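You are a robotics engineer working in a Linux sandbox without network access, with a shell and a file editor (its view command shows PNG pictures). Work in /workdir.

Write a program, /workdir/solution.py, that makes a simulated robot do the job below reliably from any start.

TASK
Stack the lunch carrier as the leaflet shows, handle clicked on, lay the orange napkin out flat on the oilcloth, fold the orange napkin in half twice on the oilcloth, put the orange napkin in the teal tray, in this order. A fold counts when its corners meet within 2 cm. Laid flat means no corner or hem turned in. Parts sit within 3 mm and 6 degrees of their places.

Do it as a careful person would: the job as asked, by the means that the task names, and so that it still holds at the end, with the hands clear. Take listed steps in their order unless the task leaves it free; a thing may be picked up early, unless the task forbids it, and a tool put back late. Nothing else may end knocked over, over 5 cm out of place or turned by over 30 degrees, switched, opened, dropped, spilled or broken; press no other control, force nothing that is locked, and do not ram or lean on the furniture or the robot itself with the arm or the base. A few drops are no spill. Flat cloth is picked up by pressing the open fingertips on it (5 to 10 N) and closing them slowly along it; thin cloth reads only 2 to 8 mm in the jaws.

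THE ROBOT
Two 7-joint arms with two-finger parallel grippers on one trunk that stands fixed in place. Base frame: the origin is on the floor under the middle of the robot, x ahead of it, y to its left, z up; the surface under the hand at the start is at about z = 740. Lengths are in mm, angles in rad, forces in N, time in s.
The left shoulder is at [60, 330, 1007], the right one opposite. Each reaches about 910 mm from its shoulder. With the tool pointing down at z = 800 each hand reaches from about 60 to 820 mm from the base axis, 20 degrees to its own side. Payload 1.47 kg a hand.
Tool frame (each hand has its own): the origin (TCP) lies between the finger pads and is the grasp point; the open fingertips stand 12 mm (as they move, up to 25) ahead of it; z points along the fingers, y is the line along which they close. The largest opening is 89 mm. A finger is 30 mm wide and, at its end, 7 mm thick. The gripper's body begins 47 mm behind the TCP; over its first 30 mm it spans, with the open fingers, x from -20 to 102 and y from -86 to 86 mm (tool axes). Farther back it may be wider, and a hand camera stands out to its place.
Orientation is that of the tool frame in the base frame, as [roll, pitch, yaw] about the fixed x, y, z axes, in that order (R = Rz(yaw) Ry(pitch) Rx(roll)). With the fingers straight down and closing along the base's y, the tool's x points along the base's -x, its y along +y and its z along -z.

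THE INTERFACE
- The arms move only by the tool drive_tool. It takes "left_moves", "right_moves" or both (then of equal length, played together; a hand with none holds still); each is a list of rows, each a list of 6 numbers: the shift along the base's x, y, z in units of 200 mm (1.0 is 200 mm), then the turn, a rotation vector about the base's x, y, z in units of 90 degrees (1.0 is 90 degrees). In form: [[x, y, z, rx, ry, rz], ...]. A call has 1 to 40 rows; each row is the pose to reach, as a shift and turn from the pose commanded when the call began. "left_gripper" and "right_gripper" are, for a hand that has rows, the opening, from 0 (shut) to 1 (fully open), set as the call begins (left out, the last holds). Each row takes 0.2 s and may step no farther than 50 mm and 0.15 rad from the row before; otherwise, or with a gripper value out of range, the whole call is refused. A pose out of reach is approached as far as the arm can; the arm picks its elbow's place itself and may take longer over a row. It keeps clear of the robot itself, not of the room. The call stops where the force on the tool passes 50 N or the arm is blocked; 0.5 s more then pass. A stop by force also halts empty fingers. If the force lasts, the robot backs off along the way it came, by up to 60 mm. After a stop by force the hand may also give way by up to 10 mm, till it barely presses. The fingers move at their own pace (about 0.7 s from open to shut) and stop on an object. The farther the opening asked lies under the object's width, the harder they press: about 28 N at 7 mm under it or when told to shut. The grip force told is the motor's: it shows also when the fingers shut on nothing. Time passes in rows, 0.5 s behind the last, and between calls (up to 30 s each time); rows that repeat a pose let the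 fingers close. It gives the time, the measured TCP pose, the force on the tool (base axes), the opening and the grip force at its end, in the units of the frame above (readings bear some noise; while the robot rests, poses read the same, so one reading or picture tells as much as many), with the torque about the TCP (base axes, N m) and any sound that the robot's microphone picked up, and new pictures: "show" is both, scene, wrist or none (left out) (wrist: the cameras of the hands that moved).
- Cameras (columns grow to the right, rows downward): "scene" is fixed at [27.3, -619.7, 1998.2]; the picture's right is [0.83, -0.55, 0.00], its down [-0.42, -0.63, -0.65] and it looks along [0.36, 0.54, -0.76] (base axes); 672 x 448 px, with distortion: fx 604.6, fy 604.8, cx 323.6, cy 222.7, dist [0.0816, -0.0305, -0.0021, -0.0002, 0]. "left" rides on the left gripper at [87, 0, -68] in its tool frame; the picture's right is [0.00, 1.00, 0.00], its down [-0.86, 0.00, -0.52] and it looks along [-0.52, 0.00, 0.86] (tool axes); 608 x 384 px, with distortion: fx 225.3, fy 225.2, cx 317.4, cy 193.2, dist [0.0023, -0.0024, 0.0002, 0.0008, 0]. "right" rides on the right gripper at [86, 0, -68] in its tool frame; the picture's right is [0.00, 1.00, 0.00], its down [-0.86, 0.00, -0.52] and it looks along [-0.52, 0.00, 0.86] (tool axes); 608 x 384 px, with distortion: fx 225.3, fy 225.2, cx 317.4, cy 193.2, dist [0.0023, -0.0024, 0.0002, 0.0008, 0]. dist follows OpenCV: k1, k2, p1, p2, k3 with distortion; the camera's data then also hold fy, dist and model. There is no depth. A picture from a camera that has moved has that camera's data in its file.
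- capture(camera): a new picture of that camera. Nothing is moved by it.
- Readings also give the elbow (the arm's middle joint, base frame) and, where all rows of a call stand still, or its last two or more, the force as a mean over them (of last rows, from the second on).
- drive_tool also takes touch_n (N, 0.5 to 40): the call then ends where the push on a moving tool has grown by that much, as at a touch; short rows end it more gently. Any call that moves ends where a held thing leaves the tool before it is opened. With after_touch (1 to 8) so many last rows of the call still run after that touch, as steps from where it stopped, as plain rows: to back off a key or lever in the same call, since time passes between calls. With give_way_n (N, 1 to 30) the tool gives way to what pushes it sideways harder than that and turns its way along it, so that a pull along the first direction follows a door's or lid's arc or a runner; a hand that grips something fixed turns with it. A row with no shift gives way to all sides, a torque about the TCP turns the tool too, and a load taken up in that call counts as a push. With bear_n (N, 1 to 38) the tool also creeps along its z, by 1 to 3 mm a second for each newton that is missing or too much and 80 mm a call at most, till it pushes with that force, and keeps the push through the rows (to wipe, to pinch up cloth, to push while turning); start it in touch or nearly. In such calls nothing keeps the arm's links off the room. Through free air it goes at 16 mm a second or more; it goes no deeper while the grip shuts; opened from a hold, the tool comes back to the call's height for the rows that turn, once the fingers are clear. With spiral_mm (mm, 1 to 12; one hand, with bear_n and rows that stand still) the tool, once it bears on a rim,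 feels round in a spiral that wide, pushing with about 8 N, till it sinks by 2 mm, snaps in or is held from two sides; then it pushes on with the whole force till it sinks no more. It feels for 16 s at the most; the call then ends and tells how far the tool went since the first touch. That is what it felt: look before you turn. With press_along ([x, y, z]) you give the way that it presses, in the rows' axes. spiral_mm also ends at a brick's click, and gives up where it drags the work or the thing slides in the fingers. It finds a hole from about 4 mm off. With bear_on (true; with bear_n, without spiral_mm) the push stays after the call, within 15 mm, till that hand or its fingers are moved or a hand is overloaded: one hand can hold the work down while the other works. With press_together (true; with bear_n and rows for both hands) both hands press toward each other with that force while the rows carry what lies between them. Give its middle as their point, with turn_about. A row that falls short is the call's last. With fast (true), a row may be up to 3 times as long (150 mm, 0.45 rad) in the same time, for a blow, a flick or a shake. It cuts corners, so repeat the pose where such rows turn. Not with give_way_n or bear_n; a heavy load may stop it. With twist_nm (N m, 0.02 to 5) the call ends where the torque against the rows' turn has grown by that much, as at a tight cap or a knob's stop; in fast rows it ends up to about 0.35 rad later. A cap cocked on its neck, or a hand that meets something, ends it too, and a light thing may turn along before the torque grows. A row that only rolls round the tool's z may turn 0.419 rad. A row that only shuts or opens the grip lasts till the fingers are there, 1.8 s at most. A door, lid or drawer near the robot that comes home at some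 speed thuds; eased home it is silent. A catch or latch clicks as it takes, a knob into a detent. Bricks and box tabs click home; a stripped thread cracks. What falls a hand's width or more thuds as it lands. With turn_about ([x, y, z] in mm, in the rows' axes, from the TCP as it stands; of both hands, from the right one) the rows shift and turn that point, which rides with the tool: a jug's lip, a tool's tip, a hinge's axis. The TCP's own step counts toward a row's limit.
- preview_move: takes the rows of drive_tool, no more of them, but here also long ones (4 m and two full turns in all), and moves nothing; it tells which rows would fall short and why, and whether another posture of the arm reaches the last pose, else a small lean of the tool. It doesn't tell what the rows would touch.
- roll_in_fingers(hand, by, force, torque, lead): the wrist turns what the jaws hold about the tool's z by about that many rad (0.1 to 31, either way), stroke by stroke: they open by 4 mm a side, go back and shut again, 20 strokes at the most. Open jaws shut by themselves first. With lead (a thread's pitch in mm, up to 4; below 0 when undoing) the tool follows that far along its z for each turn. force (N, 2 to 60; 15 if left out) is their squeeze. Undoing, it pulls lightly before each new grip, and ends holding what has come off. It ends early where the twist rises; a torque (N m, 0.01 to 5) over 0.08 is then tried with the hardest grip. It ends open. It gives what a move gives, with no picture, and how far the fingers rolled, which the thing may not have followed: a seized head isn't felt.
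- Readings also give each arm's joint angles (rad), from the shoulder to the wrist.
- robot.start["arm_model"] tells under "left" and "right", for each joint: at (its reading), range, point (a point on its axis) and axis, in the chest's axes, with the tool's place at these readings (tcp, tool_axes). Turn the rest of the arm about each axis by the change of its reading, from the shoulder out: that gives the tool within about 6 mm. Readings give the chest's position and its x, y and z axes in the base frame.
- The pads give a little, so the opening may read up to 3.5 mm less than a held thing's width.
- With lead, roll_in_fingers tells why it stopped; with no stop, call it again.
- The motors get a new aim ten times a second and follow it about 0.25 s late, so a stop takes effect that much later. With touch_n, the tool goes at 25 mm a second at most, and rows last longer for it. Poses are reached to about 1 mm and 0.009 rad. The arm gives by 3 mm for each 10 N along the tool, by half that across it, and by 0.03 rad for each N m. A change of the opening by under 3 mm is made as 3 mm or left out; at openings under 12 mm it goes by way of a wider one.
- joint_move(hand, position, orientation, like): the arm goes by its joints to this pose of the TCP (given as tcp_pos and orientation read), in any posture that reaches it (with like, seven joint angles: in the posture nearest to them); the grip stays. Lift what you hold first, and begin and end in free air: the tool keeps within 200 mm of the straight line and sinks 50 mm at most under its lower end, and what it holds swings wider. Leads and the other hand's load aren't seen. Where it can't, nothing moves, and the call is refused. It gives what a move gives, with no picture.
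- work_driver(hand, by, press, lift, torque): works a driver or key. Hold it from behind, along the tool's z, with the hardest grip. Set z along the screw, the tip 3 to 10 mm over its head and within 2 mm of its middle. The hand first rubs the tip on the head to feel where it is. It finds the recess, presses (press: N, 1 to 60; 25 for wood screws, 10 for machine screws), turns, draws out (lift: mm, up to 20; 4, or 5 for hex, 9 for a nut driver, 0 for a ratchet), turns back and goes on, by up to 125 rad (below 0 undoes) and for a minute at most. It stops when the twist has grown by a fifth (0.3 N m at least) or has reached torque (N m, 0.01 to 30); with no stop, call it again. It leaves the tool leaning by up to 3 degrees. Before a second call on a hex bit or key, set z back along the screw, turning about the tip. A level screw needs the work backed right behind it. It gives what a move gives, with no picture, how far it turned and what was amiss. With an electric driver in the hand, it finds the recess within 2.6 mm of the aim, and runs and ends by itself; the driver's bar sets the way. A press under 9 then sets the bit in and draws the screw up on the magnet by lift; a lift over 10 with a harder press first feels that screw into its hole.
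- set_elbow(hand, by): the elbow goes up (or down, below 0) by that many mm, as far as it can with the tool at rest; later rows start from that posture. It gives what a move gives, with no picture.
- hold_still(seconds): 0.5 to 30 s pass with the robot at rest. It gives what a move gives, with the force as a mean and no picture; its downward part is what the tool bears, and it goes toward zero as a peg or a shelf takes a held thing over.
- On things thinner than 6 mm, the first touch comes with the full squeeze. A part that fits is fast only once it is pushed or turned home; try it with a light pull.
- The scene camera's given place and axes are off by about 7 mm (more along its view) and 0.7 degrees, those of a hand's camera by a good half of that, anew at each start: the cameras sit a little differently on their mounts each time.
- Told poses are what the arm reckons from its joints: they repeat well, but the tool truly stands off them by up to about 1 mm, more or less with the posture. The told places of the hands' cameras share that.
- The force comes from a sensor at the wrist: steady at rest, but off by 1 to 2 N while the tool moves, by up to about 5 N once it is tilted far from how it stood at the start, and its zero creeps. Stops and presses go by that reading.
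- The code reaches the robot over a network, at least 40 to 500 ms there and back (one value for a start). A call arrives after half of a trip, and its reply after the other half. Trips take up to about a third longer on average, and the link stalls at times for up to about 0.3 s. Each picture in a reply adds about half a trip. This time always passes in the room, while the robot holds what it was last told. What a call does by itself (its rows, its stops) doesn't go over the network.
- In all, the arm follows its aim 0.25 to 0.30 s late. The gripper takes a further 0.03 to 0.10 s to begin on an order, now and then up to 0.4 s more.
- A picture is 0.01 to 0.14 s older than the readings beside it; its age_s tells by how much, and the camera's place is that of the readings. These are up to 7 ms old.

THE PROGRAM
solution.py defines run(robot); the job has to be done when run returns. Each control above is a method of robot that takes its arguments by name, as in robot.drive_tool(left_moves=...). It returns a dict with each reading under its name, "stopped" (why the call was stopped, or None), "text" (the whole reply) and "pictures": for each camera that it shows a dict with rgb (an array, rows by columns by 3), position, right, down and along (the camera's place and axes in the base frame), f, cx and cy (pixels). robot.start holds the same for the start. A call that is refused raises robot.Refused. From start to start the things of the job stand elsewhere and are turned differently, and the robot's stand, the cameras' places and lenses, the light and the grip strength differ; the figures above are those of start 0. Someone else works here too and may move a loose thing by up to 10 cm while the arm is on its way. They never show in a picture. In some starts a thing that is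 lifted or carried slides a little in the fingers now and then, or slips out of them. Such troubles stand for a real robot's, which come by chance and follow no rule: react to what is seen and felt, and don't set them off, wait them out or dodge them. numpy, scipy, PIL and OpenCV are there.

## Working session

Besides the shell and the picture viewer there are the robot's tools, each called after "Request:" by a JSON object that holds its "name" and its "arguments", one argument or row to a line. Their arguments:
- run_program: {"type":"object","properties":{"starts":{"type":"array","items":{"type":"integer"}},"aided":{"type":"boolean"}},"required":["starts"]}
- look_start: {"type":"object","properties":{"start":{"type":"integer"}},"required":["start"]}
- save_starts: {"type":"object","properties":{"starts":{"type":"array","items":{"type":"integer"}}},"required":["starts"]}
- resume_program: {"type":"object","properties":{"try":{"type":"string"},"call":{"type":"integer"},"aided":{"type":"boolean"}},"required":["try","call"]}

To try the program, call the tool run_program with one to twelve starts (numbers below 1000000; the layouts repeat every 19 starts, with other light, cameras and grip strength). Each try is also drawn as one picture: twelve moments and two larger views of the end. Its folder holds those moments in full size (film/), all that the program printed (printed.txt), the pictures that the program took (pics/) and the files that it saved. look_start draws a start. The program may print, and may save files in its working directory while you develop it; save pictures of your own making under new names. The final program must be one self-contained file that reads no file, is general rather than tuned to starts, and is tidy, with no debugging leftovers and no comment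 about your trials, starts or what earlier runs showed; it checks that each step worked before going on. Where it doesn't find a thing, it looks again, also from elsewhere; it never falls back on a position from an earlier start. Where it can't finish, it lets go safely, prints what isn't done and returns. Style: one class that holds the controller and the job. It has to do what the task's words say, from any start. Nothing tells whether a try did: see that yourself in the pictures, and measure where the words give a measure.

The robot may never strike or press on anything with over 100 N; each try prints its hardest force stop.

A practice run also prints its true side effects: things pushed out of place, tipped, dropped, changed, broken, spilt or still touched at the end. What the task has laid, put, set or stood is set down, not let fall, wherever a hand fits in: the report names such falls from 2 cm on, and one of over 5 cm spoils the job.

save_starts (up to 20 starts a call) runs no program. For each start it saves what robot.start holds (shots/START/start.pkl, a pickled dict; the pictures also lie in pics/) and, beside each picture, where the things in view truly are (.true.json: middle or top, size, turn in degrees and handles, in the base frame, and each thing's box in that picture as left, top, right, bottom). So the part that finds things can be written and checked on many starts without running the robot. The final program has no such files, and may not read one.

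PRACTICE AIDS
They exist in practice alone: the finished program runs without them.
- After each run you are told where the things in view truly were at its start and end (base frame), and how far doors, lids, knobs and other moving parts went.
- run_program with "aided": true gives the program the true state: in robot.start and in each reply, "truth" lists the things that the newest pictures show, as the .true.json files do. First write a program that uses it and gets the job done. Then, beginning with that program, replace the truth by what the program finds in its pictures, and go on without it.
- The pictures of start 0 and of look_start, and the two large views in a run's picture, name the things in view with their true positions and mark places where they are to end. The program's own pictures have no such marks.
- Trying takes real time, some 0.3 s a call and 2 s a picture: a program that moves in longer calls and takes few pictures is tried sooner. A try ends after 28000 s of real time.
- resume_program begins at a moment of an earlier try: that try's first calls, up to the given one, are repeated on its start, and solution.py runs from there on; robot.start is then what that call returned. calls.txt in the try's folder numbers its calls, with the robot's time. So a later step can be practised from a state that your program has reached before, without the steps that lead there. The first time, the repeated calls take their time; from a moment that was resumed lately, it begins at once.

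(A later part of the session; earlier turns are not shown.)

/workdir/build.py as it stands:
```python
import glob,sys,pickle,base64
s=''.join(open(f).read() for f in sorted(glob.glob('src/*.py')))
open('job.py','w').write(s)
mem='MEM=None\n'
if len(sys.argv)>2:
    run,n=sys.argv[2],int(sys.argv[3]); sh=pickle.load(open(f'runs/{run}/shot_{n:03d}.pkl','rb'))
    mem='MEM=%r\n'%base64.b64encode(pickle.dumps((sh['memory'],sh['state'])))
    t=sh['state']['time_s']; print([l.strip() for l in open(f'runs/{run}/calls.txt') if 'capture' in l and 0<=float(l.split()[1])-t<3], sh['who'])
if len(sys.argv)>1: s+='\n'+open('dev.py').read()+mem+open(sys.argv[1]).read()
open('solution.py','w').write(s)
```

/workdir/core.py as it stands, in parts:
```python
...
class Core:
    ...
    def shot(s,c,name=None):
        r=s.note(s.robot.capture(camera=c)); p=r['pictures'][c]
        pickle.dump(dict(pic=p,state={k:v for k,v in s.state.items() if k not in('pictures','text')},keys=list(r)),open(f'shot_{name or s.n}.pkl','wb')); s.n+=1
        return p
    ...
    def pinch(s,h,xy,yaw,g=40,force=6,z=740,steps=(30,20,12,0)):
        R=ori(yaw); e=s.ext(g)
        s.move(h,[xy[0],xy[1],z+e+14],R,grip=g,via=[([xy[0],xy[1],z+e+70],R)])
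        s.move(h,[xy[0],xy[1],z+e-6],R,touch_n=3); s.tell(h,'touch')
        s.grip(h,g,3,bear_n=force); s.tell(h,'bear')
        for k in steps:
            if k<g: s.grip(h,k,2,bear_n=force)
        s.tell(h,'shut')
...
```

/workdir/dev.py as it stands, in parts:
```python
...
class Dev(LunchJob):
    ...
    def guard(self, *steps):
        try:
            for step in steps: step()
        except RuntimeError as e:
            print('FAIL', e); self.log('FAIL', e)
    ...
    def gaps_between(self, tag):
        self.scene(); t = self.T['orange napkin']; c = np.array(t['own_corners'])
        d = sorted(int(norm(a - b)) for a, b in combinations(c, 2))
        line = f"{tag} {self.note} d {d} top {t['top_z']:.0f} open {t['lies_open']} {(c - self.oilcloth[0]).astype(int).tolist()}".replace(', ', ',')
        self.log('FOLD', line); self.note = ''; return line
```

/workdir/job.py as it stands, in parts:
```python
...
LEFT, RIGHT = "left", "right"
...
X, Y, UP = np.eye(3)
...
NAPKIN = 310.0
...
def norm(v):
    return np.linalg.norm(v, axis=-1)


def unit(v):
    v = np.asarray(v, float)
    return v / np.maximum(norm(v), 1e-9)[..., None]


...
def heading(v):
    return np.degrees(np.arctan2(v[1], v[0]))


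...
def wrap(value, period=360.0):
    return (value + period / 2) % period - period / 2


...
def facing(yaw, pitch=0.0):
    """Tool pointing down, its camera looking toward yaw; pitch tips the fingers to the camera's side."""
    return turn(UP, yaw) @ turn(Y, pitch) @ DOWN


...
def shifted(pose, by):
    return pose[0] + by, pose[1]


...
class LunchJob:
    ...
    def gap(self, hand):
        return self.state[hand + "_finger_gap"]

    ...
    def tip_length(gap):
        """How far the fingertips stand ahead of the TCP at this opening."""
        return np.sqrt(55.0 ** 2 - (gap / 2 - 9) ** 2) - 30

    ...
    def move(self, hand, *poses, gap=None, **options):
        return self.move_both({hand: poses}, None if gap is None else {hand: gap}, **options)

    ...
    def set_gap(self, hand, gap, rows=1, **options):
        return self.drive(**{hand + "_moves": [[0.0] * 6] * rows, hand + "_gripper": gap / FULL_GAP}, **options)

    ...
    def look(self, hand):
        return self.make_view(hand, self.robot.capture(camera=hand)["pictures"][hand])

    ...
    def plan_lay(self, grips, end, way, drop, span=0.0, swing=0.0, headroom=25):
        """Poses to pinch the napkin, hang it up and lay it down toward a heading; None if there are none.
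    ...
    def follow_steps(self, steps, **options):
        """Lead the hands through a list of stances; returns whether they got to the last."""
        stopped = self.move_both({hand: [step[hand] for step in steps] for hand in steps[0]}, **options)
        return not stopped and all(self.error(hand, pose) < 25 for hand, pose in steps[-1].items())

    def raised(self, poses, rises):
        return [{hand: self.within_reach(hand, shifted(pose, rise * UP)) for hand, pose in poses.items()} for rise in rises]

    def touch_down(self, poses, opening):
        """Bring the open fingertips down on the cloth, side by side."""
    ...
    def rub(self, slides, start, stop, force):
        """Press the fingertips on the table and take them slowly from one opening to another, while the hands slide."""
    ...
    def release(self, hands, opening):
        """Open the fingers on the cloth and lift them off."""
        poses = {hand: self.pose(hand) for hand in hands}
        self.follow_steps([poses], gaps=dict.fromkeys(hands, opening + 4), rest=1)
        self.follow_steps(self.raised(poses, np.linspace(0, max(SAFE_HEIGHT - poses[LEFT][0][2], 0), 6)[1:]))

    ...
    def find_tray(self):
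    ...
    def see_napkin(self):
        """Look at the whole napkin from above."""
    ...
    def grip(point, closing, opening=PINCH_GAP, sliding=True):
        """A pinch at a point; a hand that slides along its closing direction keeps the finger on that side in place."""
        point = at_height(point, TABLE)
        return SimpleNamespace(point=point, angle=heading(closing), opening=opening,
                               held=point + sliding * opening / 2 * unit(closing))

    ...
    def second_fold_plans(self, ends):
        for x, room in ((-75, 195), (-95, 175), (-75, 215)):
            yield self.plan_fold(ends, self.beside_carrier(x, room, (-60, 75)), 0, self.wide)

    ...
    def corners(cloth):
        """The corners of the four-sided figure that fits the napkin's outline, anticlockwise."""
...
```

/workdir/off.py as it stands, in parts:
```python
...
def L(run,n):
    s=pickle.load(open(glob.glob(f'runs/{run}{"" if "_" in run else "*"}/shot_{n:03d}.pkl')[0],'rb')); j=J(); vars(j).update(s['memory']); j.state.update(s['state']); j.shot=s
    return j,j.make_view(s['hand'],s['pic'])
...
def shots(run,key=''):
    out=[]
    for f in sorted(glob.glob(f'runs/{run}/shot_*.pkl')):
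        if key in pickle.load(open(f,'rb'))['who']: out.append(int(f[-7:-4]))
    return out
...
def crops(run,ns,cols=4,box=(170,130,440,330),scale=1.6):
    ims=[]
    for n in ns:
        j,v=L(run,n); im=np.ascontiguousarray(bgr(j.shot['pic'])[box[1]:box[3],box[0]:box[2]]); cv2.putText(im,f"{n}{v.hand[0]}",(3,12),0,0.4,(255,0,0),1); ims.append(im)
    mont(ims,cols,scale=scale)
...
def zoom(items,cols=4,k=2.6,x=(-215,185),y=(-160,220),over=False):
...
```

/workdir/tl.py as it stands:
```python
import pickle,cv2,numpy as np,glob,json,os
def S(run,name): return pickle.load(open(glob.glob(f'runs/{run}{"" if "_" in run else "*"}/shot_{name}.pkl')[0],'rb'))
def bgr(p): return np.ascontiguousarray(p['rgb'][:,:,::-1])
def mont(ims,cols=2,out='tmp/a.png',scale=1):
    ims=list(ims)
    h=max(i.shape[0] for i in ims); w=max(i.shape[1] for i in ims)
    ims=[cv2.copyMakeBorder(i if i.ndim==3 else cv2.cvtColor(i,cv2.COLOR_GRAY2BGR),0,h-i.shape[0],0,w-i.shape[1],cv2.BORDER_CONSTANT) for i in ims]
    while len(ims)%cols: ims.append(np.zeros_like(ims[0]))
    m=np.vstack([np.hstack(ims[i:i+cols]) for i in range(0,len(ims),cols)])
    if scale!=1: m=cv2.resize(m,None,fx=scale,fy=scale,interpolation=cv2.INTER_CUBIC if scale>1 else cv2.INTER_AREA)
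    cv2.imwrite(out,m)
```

```bash
cd /workdir && ls runs/032_start6 runs/032_start6/pics; ./lg 032_start6 | tail -50; python -c "
from off import *
print(shots('032_start6'))
zoom([('030_start6',shots('030_start6')[-1]),('032_start6',shots('032_start6')[-1])],cols=2,k=3.4)
"
```

```text
runs/032_start6:
calls.txt
film
film.png
log.txt
pics
printed.txt
shot_000.pkl
shot_001.pkl
solution.py

runs/032_start6/pics:
252_left.json
252_left.png
254_left.json
254_left.png
276_scene.json
276_scene.png
281_left.json
281_left.png
[355] look_at/travel l 3 [429. 265.3 1099.9] F [-0.2 0.3 0.1] gap 0.0
[355] LOOK 000 left see_napkin/look_down/look_at
[360] touch_down/travel l 18 [517.3 300. 1007. ] F [-0.1 0.3 0. ] gap 60.1
[365] touch_down/travel r 17 [515.1 181.7 1005.7] F [0.1 -0.2 1. ] gap 59.6
[367] touch_down/follow_steps l 9 [517.2 299.2 789.5] F [-0.1 0.2 0. ] gap 60.1
[367] touch_down/follow_steps r 9 [530.8 198.6 787.1] F [0.2 -0.1 0.7] gap 59.6
[369] lay/touch_down l 4 [518. 299.8 765.8] F [-0.2 0.4 1.4] gap 60.5 {'touch_n': 3} STOP the force on the tool changed by as much as was asked; the
[371] lay/touch_down r 3 [531.2 200.3 766.2] F [-0.3 0.2 1.4] gap 59.6 {'touch_n': 3} STOP the force on the tool changed by as much as was asked; the
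[372] rub/press l 2 [519.4 299.9 765.1] F [-2.7 -0.2 11.4] gap 61.1 {'bear_n': 10, 'press_along': [0, 0, -1]}
[372] rub/press r 2 [531.8 200.3 763.6] F [0. 0.8 4.7] gap 60.1 {'bear_n': 10, 'press_along': [0, 0, -1]}
[374] rub/press l 5 [519.3 299.9 765.2] F [-2.1 -0.3 9.9] gap 61.1 {'bear_n': 10, 'press_along': [0, 0, -1]}
[374] rub/press r 5 [532.3 200.8 763.3] F [-1.2 -1.4 9.9] gap 60.5 {'bear_n': 10, 'press_along': [0, 0, -1]}
[375] rub/press l 2 [519.8 300. 767.3] F [-1.1 0.8 9. ] gap 48.3 {'bear_n': 10, 'press_along': [0, 0, -1]}
[375] rub/press r 2 [532.2 200.7 765.3] F [-1.6 0.2 9.9] gap 49.1 {'bear_n': 10, 'press_along': [0, 0, -1]}
[376] rub/press l 2 [519.1 299.9 768.5] F [-0.9 -0.7 9.4] gap 36.8 {'bear_n': 10, 'press_along': [0, 0, -1]}
[376] rub/press r 2 [532.3 201.4 767. ] F [-1.4 -0.4 10.4] gap 35.9 {'bear_n': 10, 'press_along': [0, 0, -1]}
[378] rub/press l 2 [519.5 300.2 769.5] F [-1. -0.6 9.5] gap 24.4 {'bear_n': 10, 'press_along': [0, 0, -1]}
[378] rub/press r 2 [532.1 201.4 767.6] F [-1.6 -0.1 10. ] gap 24.4 {'bear_n': 10, 'press_along': [0, 0, -1]}
[380] rub/press l 2 [519. 299.2 769.7] F [-2. -0.6 10.1] gap 12.4 {'bear_n': 10, 'press_along': [0, 0, -1]}
[380] rub/press r 2 [532.7 201.3 767.6] F [-0.3 0.2 9.9] gap 13.2 {'bear_n': 10, 'press_along': [0, 0, -1]}
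[386] rub/press l 2 [519.2 299.1 768.9] F [-0.6 -0.6 9.2] gap 4.4 {'bear_n': 10, 'press_along': [0, 0, -1]}
[386] rub/press r 2 [532.3 201.2 767.5] F [-0.7 0.4 9.6] gap 10.7 {'bear_n': 10, 'press_along': [0, 0, -1]}
[390] lay/follow_steps l 18 [345. 309.9 915.2] F [0. -0.4 0. ] gap 2.7
[390] lay/follow_steps r 18 [348.3 211. 911.5] F [0.1 0.9 0.5] gap 10.5
[392] lay/follow_steps l 6 [502.2 312.4 783.2] F [-0.4 0.3 0.1] gap 2.7 {'fast': True}
[392] lay/follow_steps r 6 [501.4 212.7 781.3] F [-0.1 -0.2 0.9] gap 10.5 {'fast': True}
[393] lay/follow_steps l 3 [522.2 312.4 774.2] F [-1.3 0.1 4.7] gap 2.7
[393] lay/follow_steps r 3 [521.2 212.6 770.9] F [0.1 0.4 1.7] gap 10.5
[395] release/follow_steps l 2 [521.9 312.4 774.5] F [0. 0.5 0. ] gap 64.0
[395] release/follow_steps r 2 [520.5 212.8 770.9] F [0.5 -0.1 0.7] gap 64.0
[397] release/follow_steps l 10 [522. 313. 1005.8] F [0.2 0.4 -0.1] gap 64.0
[397] release/follow_steps r 10 [504.7 194.6 1001.2] F [-0.3 -0.2 0.5] gap 64.0
[397] FOLD f2 r10.7/5 l4.4/15 d [22,27,30,41,42,49] top 775 open 0.28 [[-135,50,1],[-100,72,1],[-133,99,1],[-130,77,1]]
[402] park/travel r 19 [419.4 -480.1 1025.4] F [0.1 -0.5 0.2] gap 64.0
[406] look_at/travel l 18 [364.7 265.1 1100.9] F [0.2 0.2 0. ] gap 0.0
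[406] LOOK 001 left see_napkin/look_down/look_at
[0, 1]
```

View /workdir/tmp/a.png

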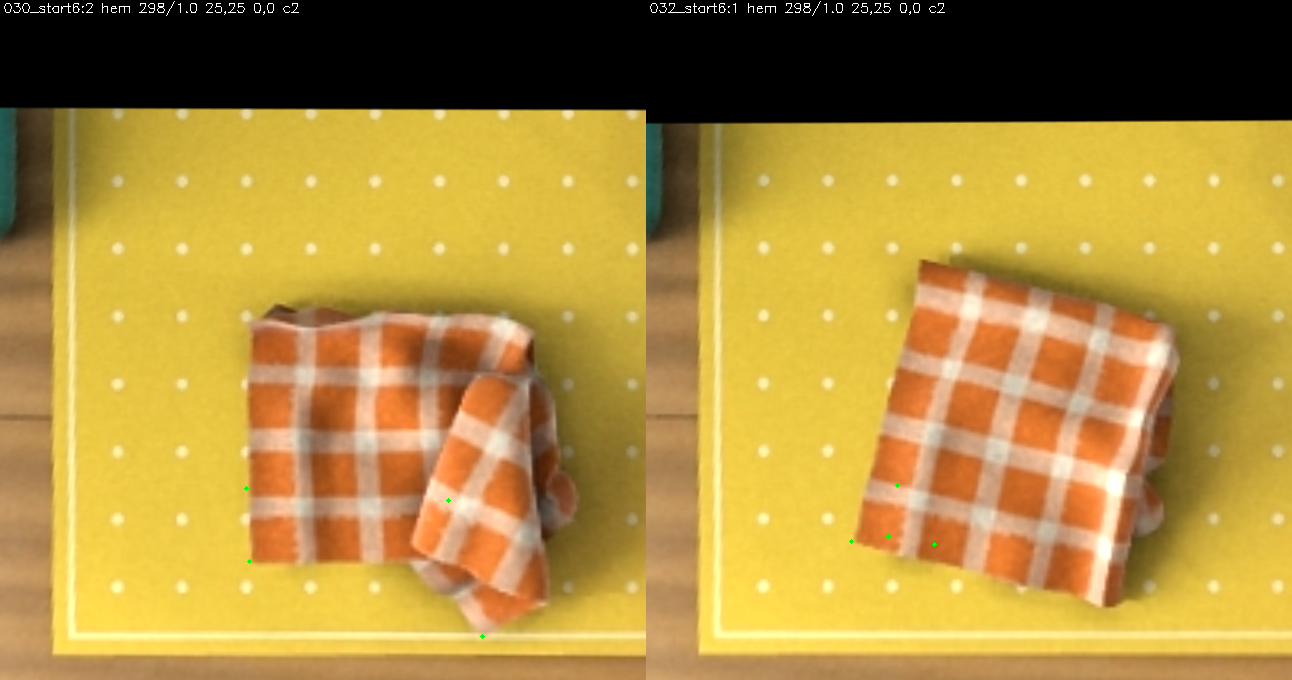

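View /workdir/runs/032_start6/film.png

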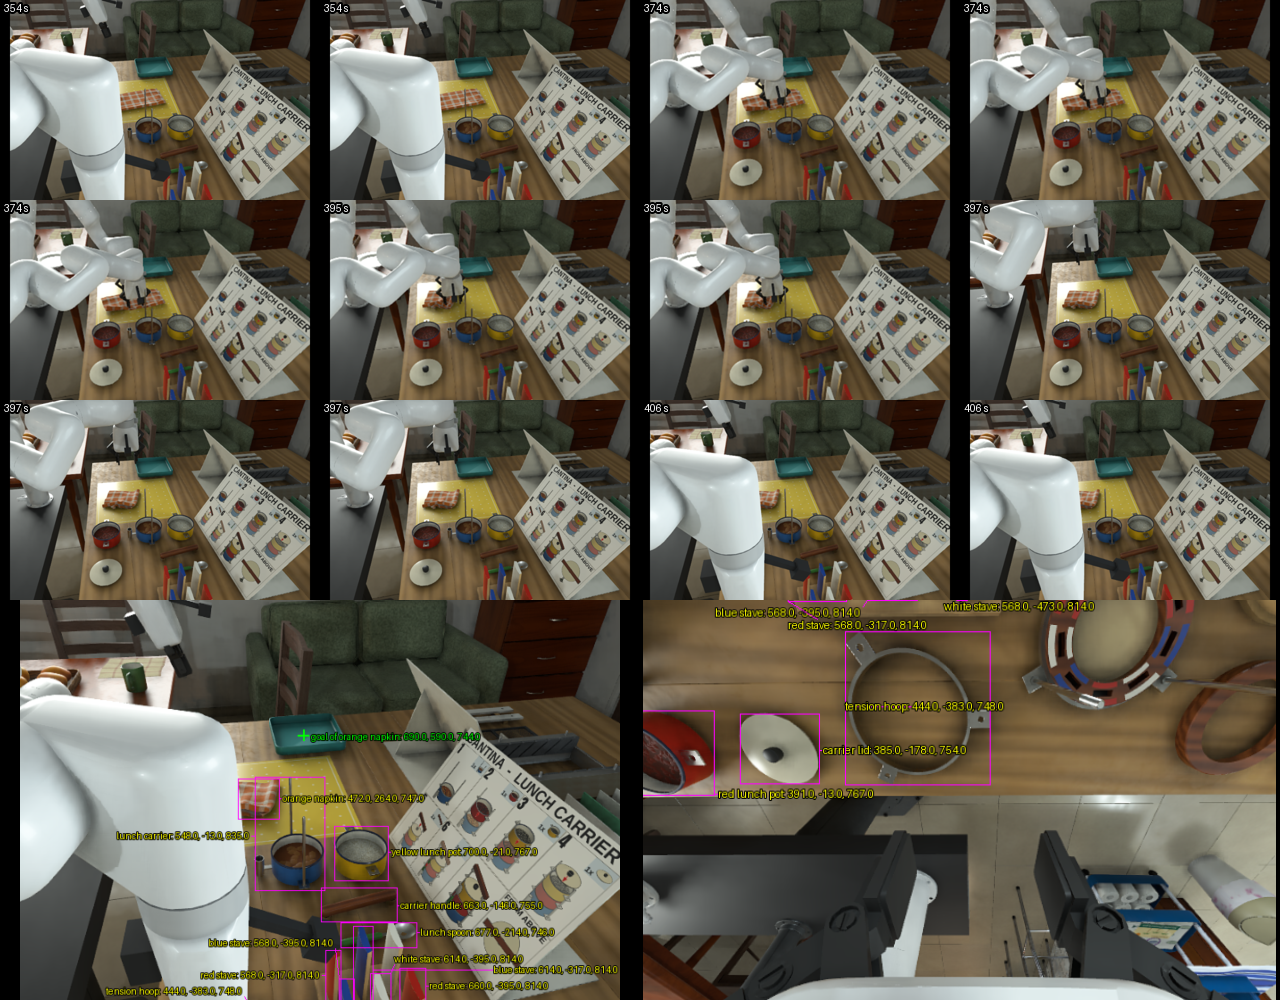

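```bash
cd /workdir && cat runs/031_start6/printed.txt | cut -c1-260; sed -n '/^MEM/,$p' runs/031_start6/solution.py | cut -c1-220 | tail -32; grep FOLD runs/030_start6/log.txt runs/029_start6/log.txt; python -c "
import json,glob
t=json.load(open(glob.glob('shots/*/pics/*scene*.true.json')[0]))
t=t if isinstance(t,list) else t.get('things',t)
print([x for x in t if 'napkin' in x['name']])"
```

```text
(-100, 45, 10, 40, 4, 'z765.7', 2.1)
(0, 45, 16, 40, 4, 'z765.3', 2.1)
(100, 45, 26, 40, 4, 'z764.9', 5.2)
(-100, -5, 3, 40, 4, 'z765.8', 2.1)
(0, -5, 10, 64, 6, 'z761.3', 10.1)
(100, -5, 10, 40, 2, 'z765.5', 4.0)
(-100, -50, 10, 40, 4, 'z765.6', 6.1)
(0, -50, 16, 40, 4, 'z765.4', 6.3)
(100, -50, 26, 40, 4, 'z765.3', 6.1)
MEM=b'gASVHiEAAAAAAAB9lCiMBW1vdW50lH2UKIwEbGVmdJSMFm51bXB5Ll9jb3JlLm11bHRpYXJyYXmUjAxfcmVjb25zdHJ1Y3SUk5SMBW51bXB5lIwHbmRhcnJheZSTlEsAhZRDAWKUh5RSlChLAUsGhZRoB4wFZHR5cGWUk5SMAmY4lImIh5RSlChLA4wBPJROTk5K/////0r/////SwB0lG
def run(robot):
    j=Dev(robot); O=j.oilcloth[0]
    def main():
        c=j.see_napkin(); k=j.corners(c); mid=k.mean(0); m=(k+np.roll(k,-1,0))/2
        a,b=sorted((m[0]-m[2],m[1]-m[3]),key=lambda v:-norm(v)); a=unit(a)*np.sign(a[0]); b=np.cross(UP,a)
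        out=[]
        for n,(u,v,force,gaps) in enumerate([(-100,45,10,(40,28,16,0)),(0,45,16,(40,28,16,0)),(100,45,26,(40,28,16,0)),(-100,-5,3,(40,28,16,0)),(0,-5,10,(64,52,40,28,16,0)),(100,-5,10,(40,0)),(-100,-50,10,(40,28,16,0)),(
            p=mid+u*a+v*b; R=facing(heading(b)); pose=(p-j.tip_length(0)*R[:,2],R)
            j.travel(LEFT,shifted(pose,35*UP),pose[0][2]+45,gap=gaps[0]); j.move(LEFT,shifted(pose,-8*UP),touch_n=3,step=10)
            for _ in range(3):
                j.set_gap(LEFT,gaps[0],4,bear_n=force,press_along=[0,0,-1])
                if j.force(LEFT)[2]>0.8*force: break
            z=j.pose(LEFT)[0][2]; j.rub({LEFT:0*X},gaps,force); out.append((u,v,force,gaps[0],len(gaps),'z%.1f'%z,j.gap(LEFT))); print(out[-1])
            j.look(LEFT); j.rub({LEFT:0*X},gaps[::-1],force); j.shift(LEFT,35*UP)
        j.see_napkin()
    j.guard(main)
runs/030_start6/log.txt:[347] FOLD f1  r2.1/0 l2.1/0 d [10,20,307,311,316,322] top 760 open 0.5 [[139,58,1],[127,75,3],[-181,32,1],[-175,24,1]]
runs/030_start6/log.txt:[387] FOLD f2  r2.1/5 l2.1/15 d [43,82,119,122,143,163] top 784 open 0.29 [[-109,-43,1],[-102,75,1],[-145,73,1],[-189,-63,1]]
runs/029_start6/log.txt:[356] FOLD f1  r2.1/0 l2.1/0 d [4,11,308,311,316,319] top 756 open 0.5 [[-111,176,1],[-118,168,4],[-121,-142,1],[-118,-139,1]]
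[{'name': 'orange napkin', 'centre': [420.0, 675.0, 764.0], 'corners': [[350.0, 765.0, 750.0], [424.0, 562.0, 741.0], [459.0, 591.0, 741.0], [386.0, 810.0, 743.0]], 'top_z': 812.0, 'own_corners': [[457.0, 668.0, 740.0], [424.0, 562.0, 741.0], [458.0, 679.0, 787.0], [386.0, 810.0, 743.0]], 'lies_open': 0.2, 'box': [118, 323, 248, 444]}]
```

```bash
cd /workdir && cat > exp.py <<'EOF'

def run(robot):
    j=Dev(robot); O=j.oilcloth[0]; j.edge=0; j.wide=40
    def main():
        c=j.see_napkin(); k=j.corners(c); j.note=''
        m=(k+np.roll(k,-1,0))/2; ends=min((m[::2],m[1::2]),key=lambda e:norm(e[0]-e[1]))
        plan=next(filter(None,j.second_fold_plans(ends)))
        zero={h:0*X for h in plan.grips}
        j.touch_down(plan.pinch,40); j.rub(zero,40,0,6); j.note+=' |'; j.look(LEFT)
        j.follow_steps(j.raised(plan.pinch,(40,)),step=15,rest=2); j.look(LEFT); print(j.gaps_between('up'))
        j.set_gap(LEFT,56,2); j.look(LEFT)
        j.move(LEFT,shifted(plan.pinch[LEFT],12*UP),step=15); j.move(LEFT,shifted(plan.pinch[LEFT],-8*UP),touch_n=3,step=10); j.look(LEFT)
        j.rub({LEFT:0*X},56,0,3); j.look(LEFT)
        j.move(LEFT,shifted(plan.pinch[LEFT],40*UP),step=15,rest=1); j.look(LEFT)
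        j.follow_steps(plan.lift[:1],step=35,rest=4); j.look(LEFT)
        j.follow_steps(plan.lift[1:],step=35,rest=8); print(j.gaps_between('hang'),j.gap(LEFT),j.gap(RIGHT)); j.look(LEFT)
        j.follow_steps(plan.lay,step=145,fast=True,rest=1); j.follow_steps([plan.rest],step=12,rest=1); j.release(plan.grips,40)
        print(j.gaps_between('f2')); j.napkin=plan.middle
        c=j.see_napkin(); k=j.corners(c); print(norm(k-np.roll(k,1,0)))
    j.guard(main)
EOF
python build.py exp.py 030_start6 1
```

```text
['211 354.2 s capture'] see_napkin/look_down/look_at
```

Request:
{"name": "resume_program", "arguments": {
  "try": "030_start6",
  "call": 211,
  "aided": true
}}

```text
start 6: the program ran to its end; ended at 426 s after 45 calls; force stops 0; side effects: none; picture: runs/033_start6/film.png
truly, at the start (base frame, mm): lunch carrier middle [548.0, -13.0, 835.0], turned -88.0 degrees; red lunch pot middle [391.0, -13.0, 767.0], turned -91.0 degrees; yellow lunch pot middle [700.0, -21.0, 767.0], turned -85.0 degrees; carrier lid middle [385.0, -178.0, 754.0], turned -93.0 degrees; lunch spoon middle [677.0, -214.0, 746.0], turned 94.0 degrees; carrier handle middle [663.0, -146.0, 755.0], turned 8.0 degrees; orange napkin middle [472.0, 577.0, 762.0], its own corners [[507.0, 579.0, 741.0], [477.0, 460.0, 741.0], [522.0, 566.0, 766.0], [403.0, 708.0, 754.0]], 20% lying open; oilcloth top [540.0, 270.0, 740.0], turned -90.0 degrees; lunch tray top [690.0, 590.0, 744.0], turned -90.0 degrees; red stave middle [568.0, -317.0, 814.0], turned -90.0 degrees; blue stave middle [614.0, -317.0, 814.0], turned -90.0 degrees
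truly, at the end (base frame, mm): lunch carrier middle [548.0, -13.0, 835.0], turned -88.0 degrees; red lunch pot middle [391.0, -13.0, 767.0], turned -91.0 degrees; yellow lunch pot middle [700.0, -21.0, 767.0], turned -85.0 degrees; carrier lid middle [385.0, -178.0, 754.0], turned -93.0 degrees; lunch spoon middle [677.0, -214.0, 746.0], turned 94.0 degrees; carrier handle middle [663.0, -146.0, 755.0], turned 8.0 degrees; orange napkin middle [482.0, 262.0, 751.0], its own corners [[449.0, 326.0, 741.0], [479.0, 335.0, 741.0], [432.0, 363.0, 741.0], [429.0, 331.0, 741.0]], 24% lying open; oilcloth top [540.0, 270.0, 740.0], turned -90.0 degrees; lunch tray top [690.0, 590.0, 744.0], turned -90.0 degrees; white stave middle [568.0, -473.0, 814.0], turned -90.0 degrees; blue stave middle [568.0, -395.0, 814.0], turned -90.0 degrees; tension hoop middle [444.0, -383.0, 748.0], turned -60.0 degrees; white stave middle [614.0, -395.0, 814.0], turned -90.0 degrees; red stave middle [568.0, -317.0, 814.0], turned -90.0 degrees; blue stave middle [614.0, -317.0, 814.0], turned -90.0 degrees; red stave middle [660.0, -395.0, 814.0], turned -90.0 degrees
up  r4.4/5 l2.1/15 | d [18,29,262,269,282,288] top 791 open 0.44 [[125,51,1],[103,70,3],[-156,37,1],[-161,19,1]]
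hang  l3.1/15 d [12,13,25,26,28,32] top 950 open 0.09 [[-183,60,37],[-182,76,60],[-193,81,59],[-196,63,41]] 3.1 2.1
f2  d [20,31,32,40,50,54] top 781 open 0.24 [[-90,56,1],[-60,65,1],[-107,93,1],[-110,61,1]]
[172.4 152.4 153.5 141.1]
```

```bash
cd /workdir && python -c "
from off import *
crops('033_start6',range(1,10),cols=3,box=(150,90,480,330),scale=1.3)
"; ./lg 033_start6 374 412 | cut -c1-110 | grep -v LOOK
```

```text
[374] rub/press l 2 [519.7 300.5 769.6] F [0.5 0.5 4.9] gap 13.2 {'bear_n': 6, 'press_along': [0, 0, -1]}
[374] rub/press r 2 [531.1 199.8 767.4] F [-1.2 0.1 5.7] gap 13.7 {'bear_n': 6, 'press_along': [0, 0, -1]}
[380] rub/press l 2 [519. 300.9 768.7] F [-0.9 -0.3 5.9] gap 2.1 {'bear_n': 6, 'press_along': [0, 0, -1]}
[380] rub/press r 2 [532.1 200. 767.1] F [-0.4 0.3 6. ] gap 4.4 {'bear_n': 6, 'press_along': [0, 0, -1]}
[382] main/follow_steps l 5 [517. 299. 803.3] F [0. 0.4 -0.2] gap 2.1
[382] main/follow_steps r 5 [530.5 198.3 801. ] F [0. -0.2 0.9] gap 2.1
[382] FOLD up r4.4/5 l2.1/15 | d [18,29,262,269,282,288] top 791 open 0.44 [[125,51,1],[103,70,3],[-156,37,1],
[384] main/set_gap l 2 [517. 298.9 803.2] F [-0.1 0.3 -0.1] gap 56.5
[385] guard/main l 2 [517.7 300.1 779.5] F [-0.1 0.4 0.1] gap 56.5
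[387] guard/main l 3 [517.3 300.6 766. ] F [-0.1 0.5 0.7] gap 56.5 {'touch_n': 3} STOP the force on the tool c
[388] rub/press l 2 [517.5 300.7 765.8] F [-0.7 0.3 3.6] gap 56.7 {'bear_n': 3, 'press_along': [0, 0, -1]}
[389] rub/press l 2 [518.1 300.1 768. ] F [-0.6 0.3 2.9] gap 42.0 {'bear_n': 3, 'press_along': [0, 0, -1]}
[395] rub/press l 2 [517.8 299.8 768.8] F [-0.5 0.4 2.9] gap 28.3 {'bear_n': 3, 'press_along': [0, 0, -1]}
[397] rub/press l 2 [518.1 300.4 769.2] F [-0.5 -0.2 2.7] gap 13.7 {'bear_n': 3, 'press_along': [0, 0, -1]}
[403] rub/press l 2 [518.1 300.5 768.6] F [-0.5 0.2 3.1] gap 3.1 {'bear_n': 3, 'press_along': [0, 0, -1]}
[404] guard/main l 4 [517.2 299.1 806.4] F [0. 0.1 -0.6] gap 3.1
[406] main/follow_steps l 6 [517.3 298.4 849.2] F [0. 0.5 -0.3] gap 3.1
[406] main/follow_steps r 6 [531.4 199.6 847.5] F [0.1 0. 0.3] gap 2.1
[410] main/follow_steps l 15 [342.9 309.5 930.1] F [0. 0.4 -0.3] gap 3.1
[410] main/follow_steps r 15 [345.8 212.5 929.5] F [0.2 -0.1 0.7] gap 2.1
[410] FOLD hang l3.1/15 d [12,13,25,26,28,32] top 950 open 0.09 [[-183,60,37],[-182,76,60],[-193,81,59],[-196,
[412] main/follow_steps l 6 [511. 311.7 781.7] F [-0.3 0.3 -0.3] gap 3.1 {'fast': True}
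[412] main/follow_steps r 6 [512.5 212.3 781. ] F [-0.2 0. 1.5] gap 2.1 {'fast': True}
```

View /workdir/tmp/a.png

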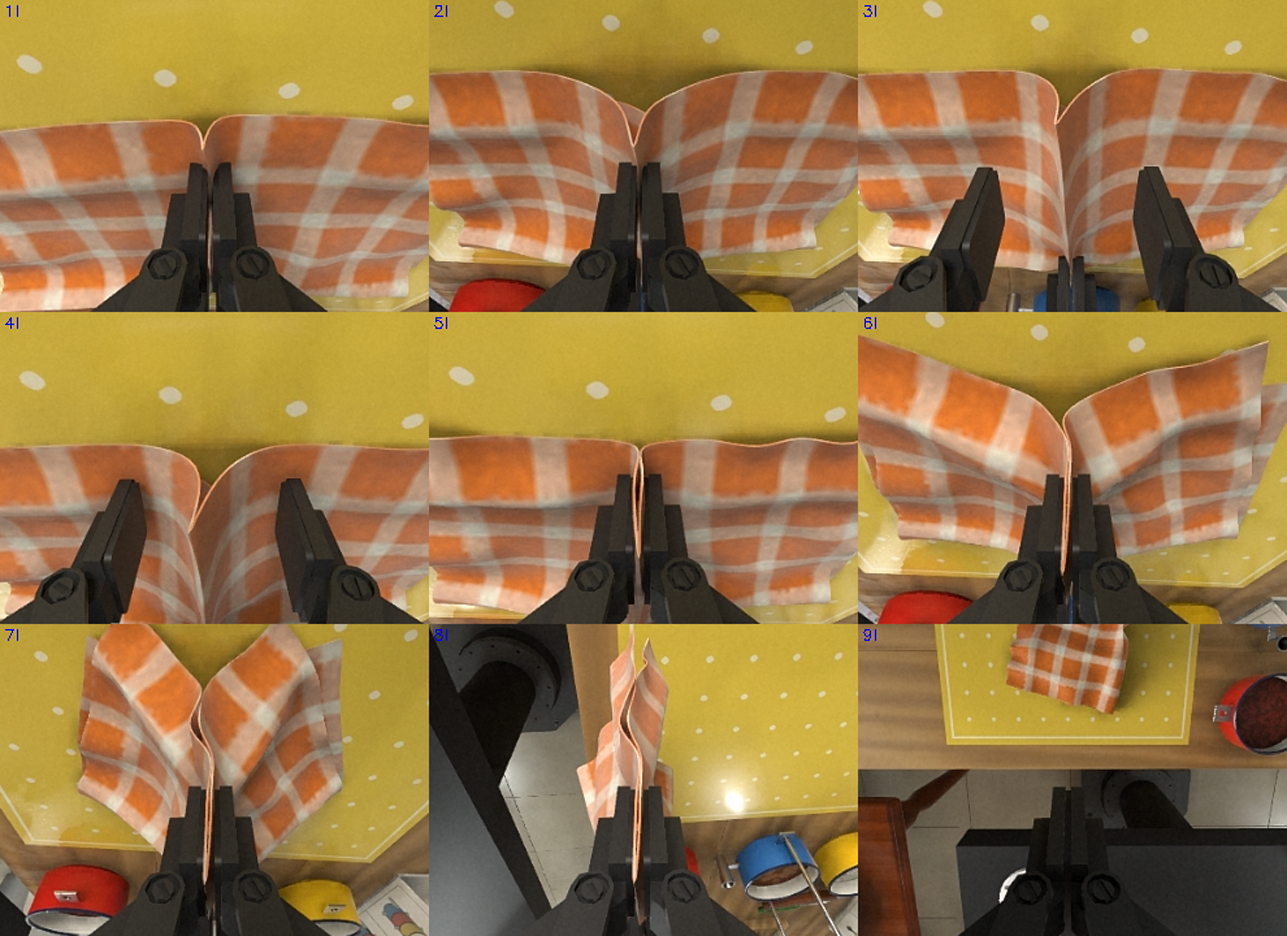

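```bash
cd /workdir && python -c "
from off import *
for n in shots('029_start6'):
    j,v=L('029_start6',n); print(n,j.state['time_s'],j.shot['who'])
"; cat > exp.py <<'EOF'

def run(robot):
    j=Dev(robot); O=j.oilcloth[0]; j.edge=0; j.wide=70; j.find_tray() if j.tray is None else 0
    def main():
        c=j.see_napkin(); k=j.corners(c); j.note=''
        m=(k+np.roll(k,-1,0))/2; a,b=max((m[::2],m[1::2]),key=lambda e:norm(e[0]-e[1])); along=unit(a-b)*np.sign((a-b)[1])
        g=j.grip(k.mean(0),along,j.wide,False); drop=(NAPKIN-j.wide)/2
        plan=j.plan_lay({LEFT:g},O+(-60,20,0)+(drop-NAPKIN/4+10)*Y,90,drop+5,swing=wrap(90-heading(along)))
        zero={h:0*X for h in plan.grips}
        j.touch_down(plan.pinch,j.wide); j.rub(zero,j.wide,0,10); j.note+=' |'; j.look(LEFT); print(j.gaps_between('pinch'))
        j.follow_steps(j.raised(plan.pinch,(40,)),step=15,rest=2); j.look(LEFT); print(j.gaps_between('up'),j.gap(LEFT))
        j.follow_steps(plan.lift[:1],step=35,rest=4); j.look(LEFT)
        j.follow_steps(plan.lift[1:],step=35,rest=8); print(j.gaps_between('hang'),j.gap(LEFT)); j.look(LEFT)
        j.follow_steps(plan.lay,step=145,fast=True,rest=1); j.follow_steps([plan.rest],step=12,rest=1); j.look(LEFT); j.release(plan.grips,40)
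        print(j.gaps_between('f2')); j.napkin=plan.middle
        c=j.see_napkin(); k=j.corners(c); print(norm(k-np.roll(k,1,0)))
    j.guard(main)
EOF
python build.py exp.py 029_start6 1
```

```text
0 313.2 see_napkin/look_down/look_at
1 314.8 see_napkin/look_down/look_at
2 366.2 see_napkin/look_down/look_at
['192 314.9 s capture', '193 315.4 s capture'] see_napkin/look_down/look_at
```

```bash
cd /workdir && python build.py exp.py 029_start6 2
```

```text
['221 366.2 s capture'] see_napkin/look_down/look_at
```

Request:
{"name": "resume_program", "arguments": {
  "try": "029_start6",
  "call": 221,
  "aided": true
}}

```text
start 6: the program ran to its end; ended at 403 s after 29 calls; force stops 0; side effects: none; picture: runs/034_start6/film.png
truly, at the start (base frame, mm): lunch carrier middle [548.0, -13.0, 835.0], turned -88.0 degrees; red lunch pot middle [391.0, -13.0, 767.0], turned -91.0 degrees; yellow lunch pot middle [700.0, -21.0, 767.0], turned -85.0 degrees; carrier lid middle [385.0, -178.0, 754.0], turned -93.0 degrees; lunch spoon middle [677.0, -214.0, 746.0], turned 94.0 degrees; carrier handle middle [663.0, -146.0, 755.0], turned 8.0 degrees; orange napkin middle [472.0, 577.0, 762.0], its own corners [[507.0, 579.0, 741.0], [477.0, 460.0, 741.0], [522.0, 566.0, 766.0], [403.0, 708.0, 754.0]], 20% lying open; oilcloth top [540.0, 270.0, 740.0], turned -90.0 degrees; lunch tray top [690.0, 590.0, 744.0], turned -90.0 degrees; red stave middle [568.0, -317.0, 814.0], turned -90.0 degrees; blue stave middle [614.0, -317.0, 814.0], turned -90.0 degrees
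truly, at the end (base frame, mm): lunch carrier middle [548.0, -13.0, 835.0], turned -88.0 degrees; red lunch pot middle [391.0, -13.0, 767.0], turned -91.0 degrees; yellow lunch pot middle [700.0, -21.0, 767.0], turned -85.0 degrees; carrier lid middle [385.0, -178.0, 754.0], turned -93.0 degrees; lunch spoon middle [677.0, -214.0, 746.0], turned 94.0 degrees; carrier handle middle [663.0, -146.0, 755.0], turned 8.0 degrees; orange napkin middle [477.0, 295.0, 747.0], its own corners [[401.0, 235.0, 741.0], [398.0, 257.0, 741.0], [394.0, 221.0, 741.0], [410.0, 206.0, 741.0]], 26% lying open; oilcloth top [540.0, 270.0, 740.0], turned -90.0 degrees; lunch tray top [690.0, 590.0, 744.0], turned -90.0 degrees; white stave middle [568.0, -473.0, 814.0], turned -90.0 degrees; blue stave middle [568.0, -395.0, 814.0], turned -90.0 degrees; tension hoop middle [444.0, -383.0, 748.0], turned -60.0 degrees; white stave middle [614.0, -395.0, 814.0], turned -90.0 degrees; red stave middle [568.0, -317.0, 814.0], turned -90.0 degrees; blue stave middle [614.0, -317.0, 814.0], turned -90.0 degrees; red stave middle [660.0, -395.0, 814.0], turned -90.0 degrees
pinch  l4.4/1 | d [4,12,234,236,244,246] top 772 open 0.39 [[-125,132,1],[-131,122,4],[-116,-111,5],[-116,-113,1]]
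up  d [4,12,221,225,232,236] top 804 open 0.38 [[-132,124,1],[-137,113,4],[-120,-107,3],[-118,-111,1]] 2.3
hang  d [14,14,24,25,37,38] top 919 open 0.09 [[-133,-78,24],[-130,-66,31],[-132,-102,22],[-125,-98,10]] 2.3
f2  d [15,21,22,30,36,52] top 776 open 0.26 [[-138,-34,1],[-141,-12,1],[-145,-48,1],[-129,-63,1]]
[169.4 157.1 161.9 156.5]
```

```bash
cd /workdir && python -c "
from off import *
crops('034_start6',range(1,7),cols=3,box=(110,20,520,330),scale=1.05)
"
```

```text
(no output)
```

View /workdir/tmp/a.png

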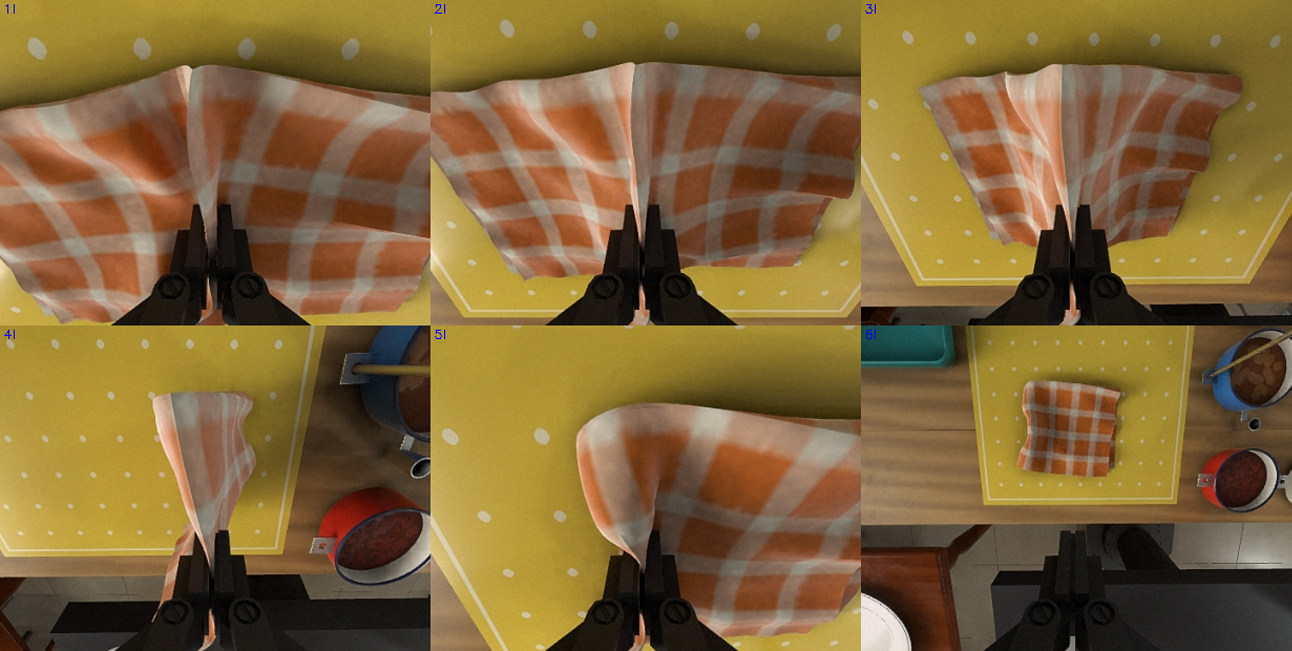

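```bash
cd /workdir && cat > exp.py <<'EOF'

def run(robot):
    j=Dev(robot); O=j.oilcloth[0]
    def main():
        c=j.see_napkin(); k=j.corners(c); j.note=''
        m=(k+np.roll(k,-1,0))/2; a,b=sorted(max((m[::2],m[1::2]),key=lambda e:norm(e[0]-e[1])),key=lambda p:p[1]); inward=unit(b-a)
        print(a-O,b-O,j.gaps_between('start'))
        W=44; R=facing(heading(inward)+90); P=lambda p,z=0,R=R:(p+z*UP-j.tip_length(0)*R[:,2],R)
        p=a+(W/2-6)*inward; held=p+W/2*inward
        j.touch_down({LEFT:P(p)},W); j.look(LEFT); j.rub({LEFT:held-p},W,0,6); j.look(LEFT); print(j.gaps_between('pinch'))
        j.move(LEFT,P(held+15*inward,45),step=15,rest=2); j.look(LEFT); print(j.gaps_between('up'),j.gap(LEFT))
        mid=(a+b)/2; end=b-(W-6)*inward; r=norm(end-mid)
        j.move(LEFT,P(mid-0.5*r*inward,0.7*r),P(mid,0.85*r),step=25,rest=2); j.look(LEFT); print(j.gaps_between('top'),j.gap(LEFT))
        j.move(LEFT,P(mid+0.55*r*inward,0.6*r),P(end,20),P(end,8),step=25,rest=2); j.look(LEFT); print(j.gaps_between('end'),j.gap(LEFT))
        j.move(LEFT,P(end+20*inward,8),gap=44,step=8); j.look(LEFT); j.release([LEFT],44)
        print(j.gaps_between('f2')); j.napkin=(mid+b)/2
        c=j.see_napkin(); k=j.corners(c); print(norm(k-np.roll(k,1,0)))
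    j.guard(main)
EOF
python build.py exp.py 029_start6 2
```

```text
['221 366.2 s capture'] see_napkin/look_down/look_at
```

Request:
{"name": "resume_program", "arguments": {
  "try": "029_start6",
  "call": 221,
  "aided": true
}}

```text
start 6: the program ran to its end; ended at 394 s after 29 calls; force stops 0; side effects: none; picture: runs/035_start6/film.png
truly, at the start (base frame, mm): lunch carrier middle [548.0, -13.0, 835.0], turned -88.0 degrees; red lunch pot middle [391.0, -13.0, 767.0], turned -91.0 degrees; yellow lunch pot middle [700.0, -21.0, 767.0], turned -85.0 degrees; carrier lid middle [385.0, -178.0, 754.0], turned -93.0 degrees; lunch spoon middle [677.0, -214.0, 746.0], turned 94.0 degrees; carrier handle middle [663.0, -146.0, 755.0], turned 8.0 degrees; orange napkin middle [472.0, 577.0, 762.0], its own corners [[507.0, 579.0, 741.0], [477.0, 460.0, 741.0], [522.0, 566.0, 766.0], [403.0, 708.0, 754.0]], 20% lying open; oilcloth top [540.0, 270.0, 740.0], turned -90.0 degrees; lunch tray top [690.0, 590.0, 744.0], turned -90.0 degrees; red stave middle [568.0, -317.0, 814.0], turned -90.0 degrees; blue stave middle [614.0, -317.0, 814.0], turned -90.0 degrees
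truly, at the end (base frame, mm): lunch carrier middle [548.0, -13.0, 835.0], turned -88.0 degrees; red lunch pot middle [391.0, -13.0, 767.0], turned -91.0 degrees; yellow lunch pot middle [700.0, -21.0, 767.0], turned -85.0 degrees; carrier lid middle [385.0, -178.0, 754.0], turned -93.0 degrees; lunch spoon middle [677.0, -214.0, 746.0], turned 94.0 degrees; carrier handle middle [663.0, -146.0, 755.0], turned 8.0 degrees; orange napkin middle [491.0, 372.0, 745.0], its own corners [[425.0, 453.0, 741.0], [418.0, 446.0, 745.0], [422.0, 452.0, 761.0], [432.0, 426.0, 762.0]], 25% lying open; oilcloth top [540.0, 270.0, 740.0], turned -90.0 degrees; lunch tray top [690.0, 590.0, 744.0], turned -90.0 degrees; white stave middle [568.0, -473.0, 814.0], turned -90.0 degrees; blue stave middle [568.0, -395.0, 814.0], turned -90.0 degrees; tension hoop middle [444.0, -383.0, 748.0], turned -60.0 degrees; white stave middle [614.0, -395.0, 814.0], turned -90.0 degrees; red stave middle [568.0, -317.0, 814.0], turned -90.0 degrees; blue stave middle [614.0, -317.0, 814.0], turned -90.0 degrees; red stave middle [660.0, -395.0, 814.0], turned -90.0 degrees
[ -44.2 -143.1    0. ] [-46.8 170.    0. ] start  d [4,11,308,311,316,319] top 756 open 0.5 [[-111,176,1],[-118,168,4],[-121,-142,1],[-118,-139,1]]
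pinch  l5.7/0 d [11,12,283,286,292,295] top 786 open 0.47 [[-112,172,1],[-119,163,4],[-101,-119,42],[-93,-117,33]]
up  d [11,12,267,268,277,277] top 808 open 0.45 [[-112,172,1],[-119,163,4],[-113,-97,64],[-101,-98,60]] 2.7
top  d [11,14,201,204,209,213] top 868 open 0.3 [[-112,172,1],[-119,163,4],[-111,1,128],[-99,0,120]] 2.7
end  d [10,13,66,68,73,76] top 781 open 0.25 [[-114,183,1],[-120,175,4],[-110,117,39],[-99,118,31]] 2.7
f2  d [10,17,20,27,29,34] top 769 open 0.25 [[-114,183,1],[-121,176,5],[-117,182,21],[-107,156,22]]
[154.2 157.  155.3 152.3]
```

```bash
cd /workdir && python -c "
from off import *
crops('035_start6',range(1,7),cols=3,box=(110,20,520,330),scale=1.05)
"
```

```text
(no output)
```

View /workdir/tmp/a.png

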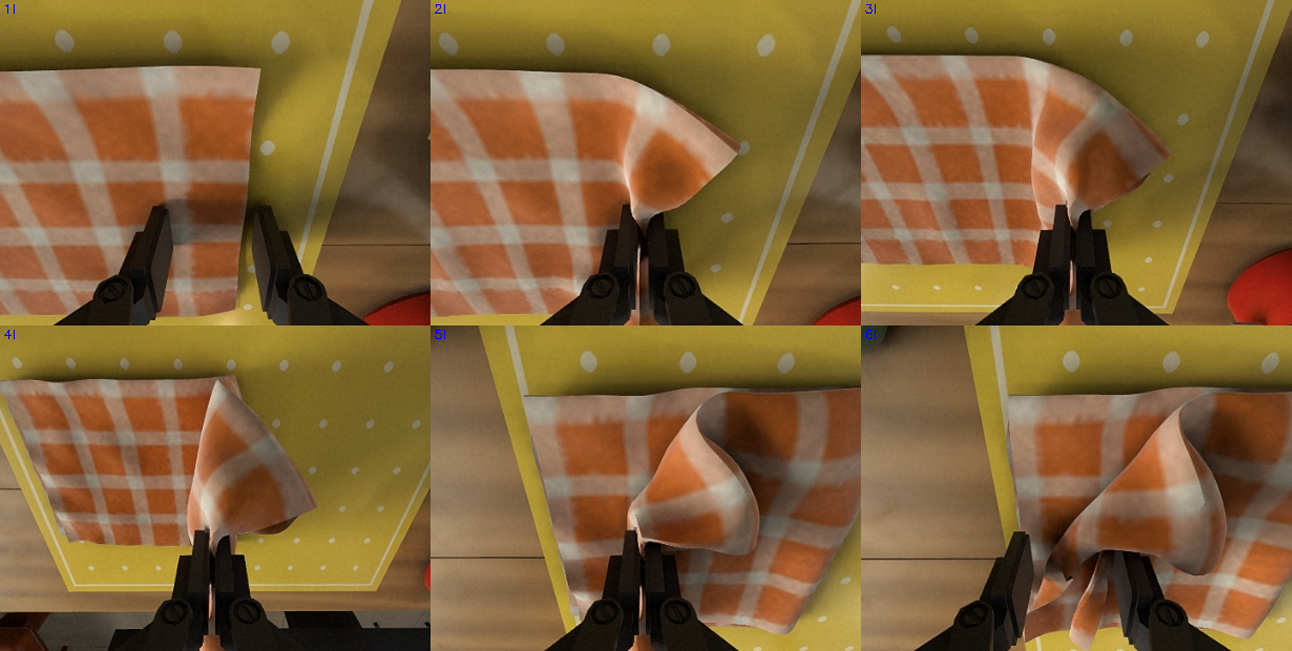

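```bash
cd /workdir && python -c "
from off import *
zoom([('034_start6',shots('034_start6')[-1]),('035_start6',shots('035_start6')[-1])],cols=2,k=3.6,x=(-180,80),y=(-90,220))
"
```

```text
(no output)
```

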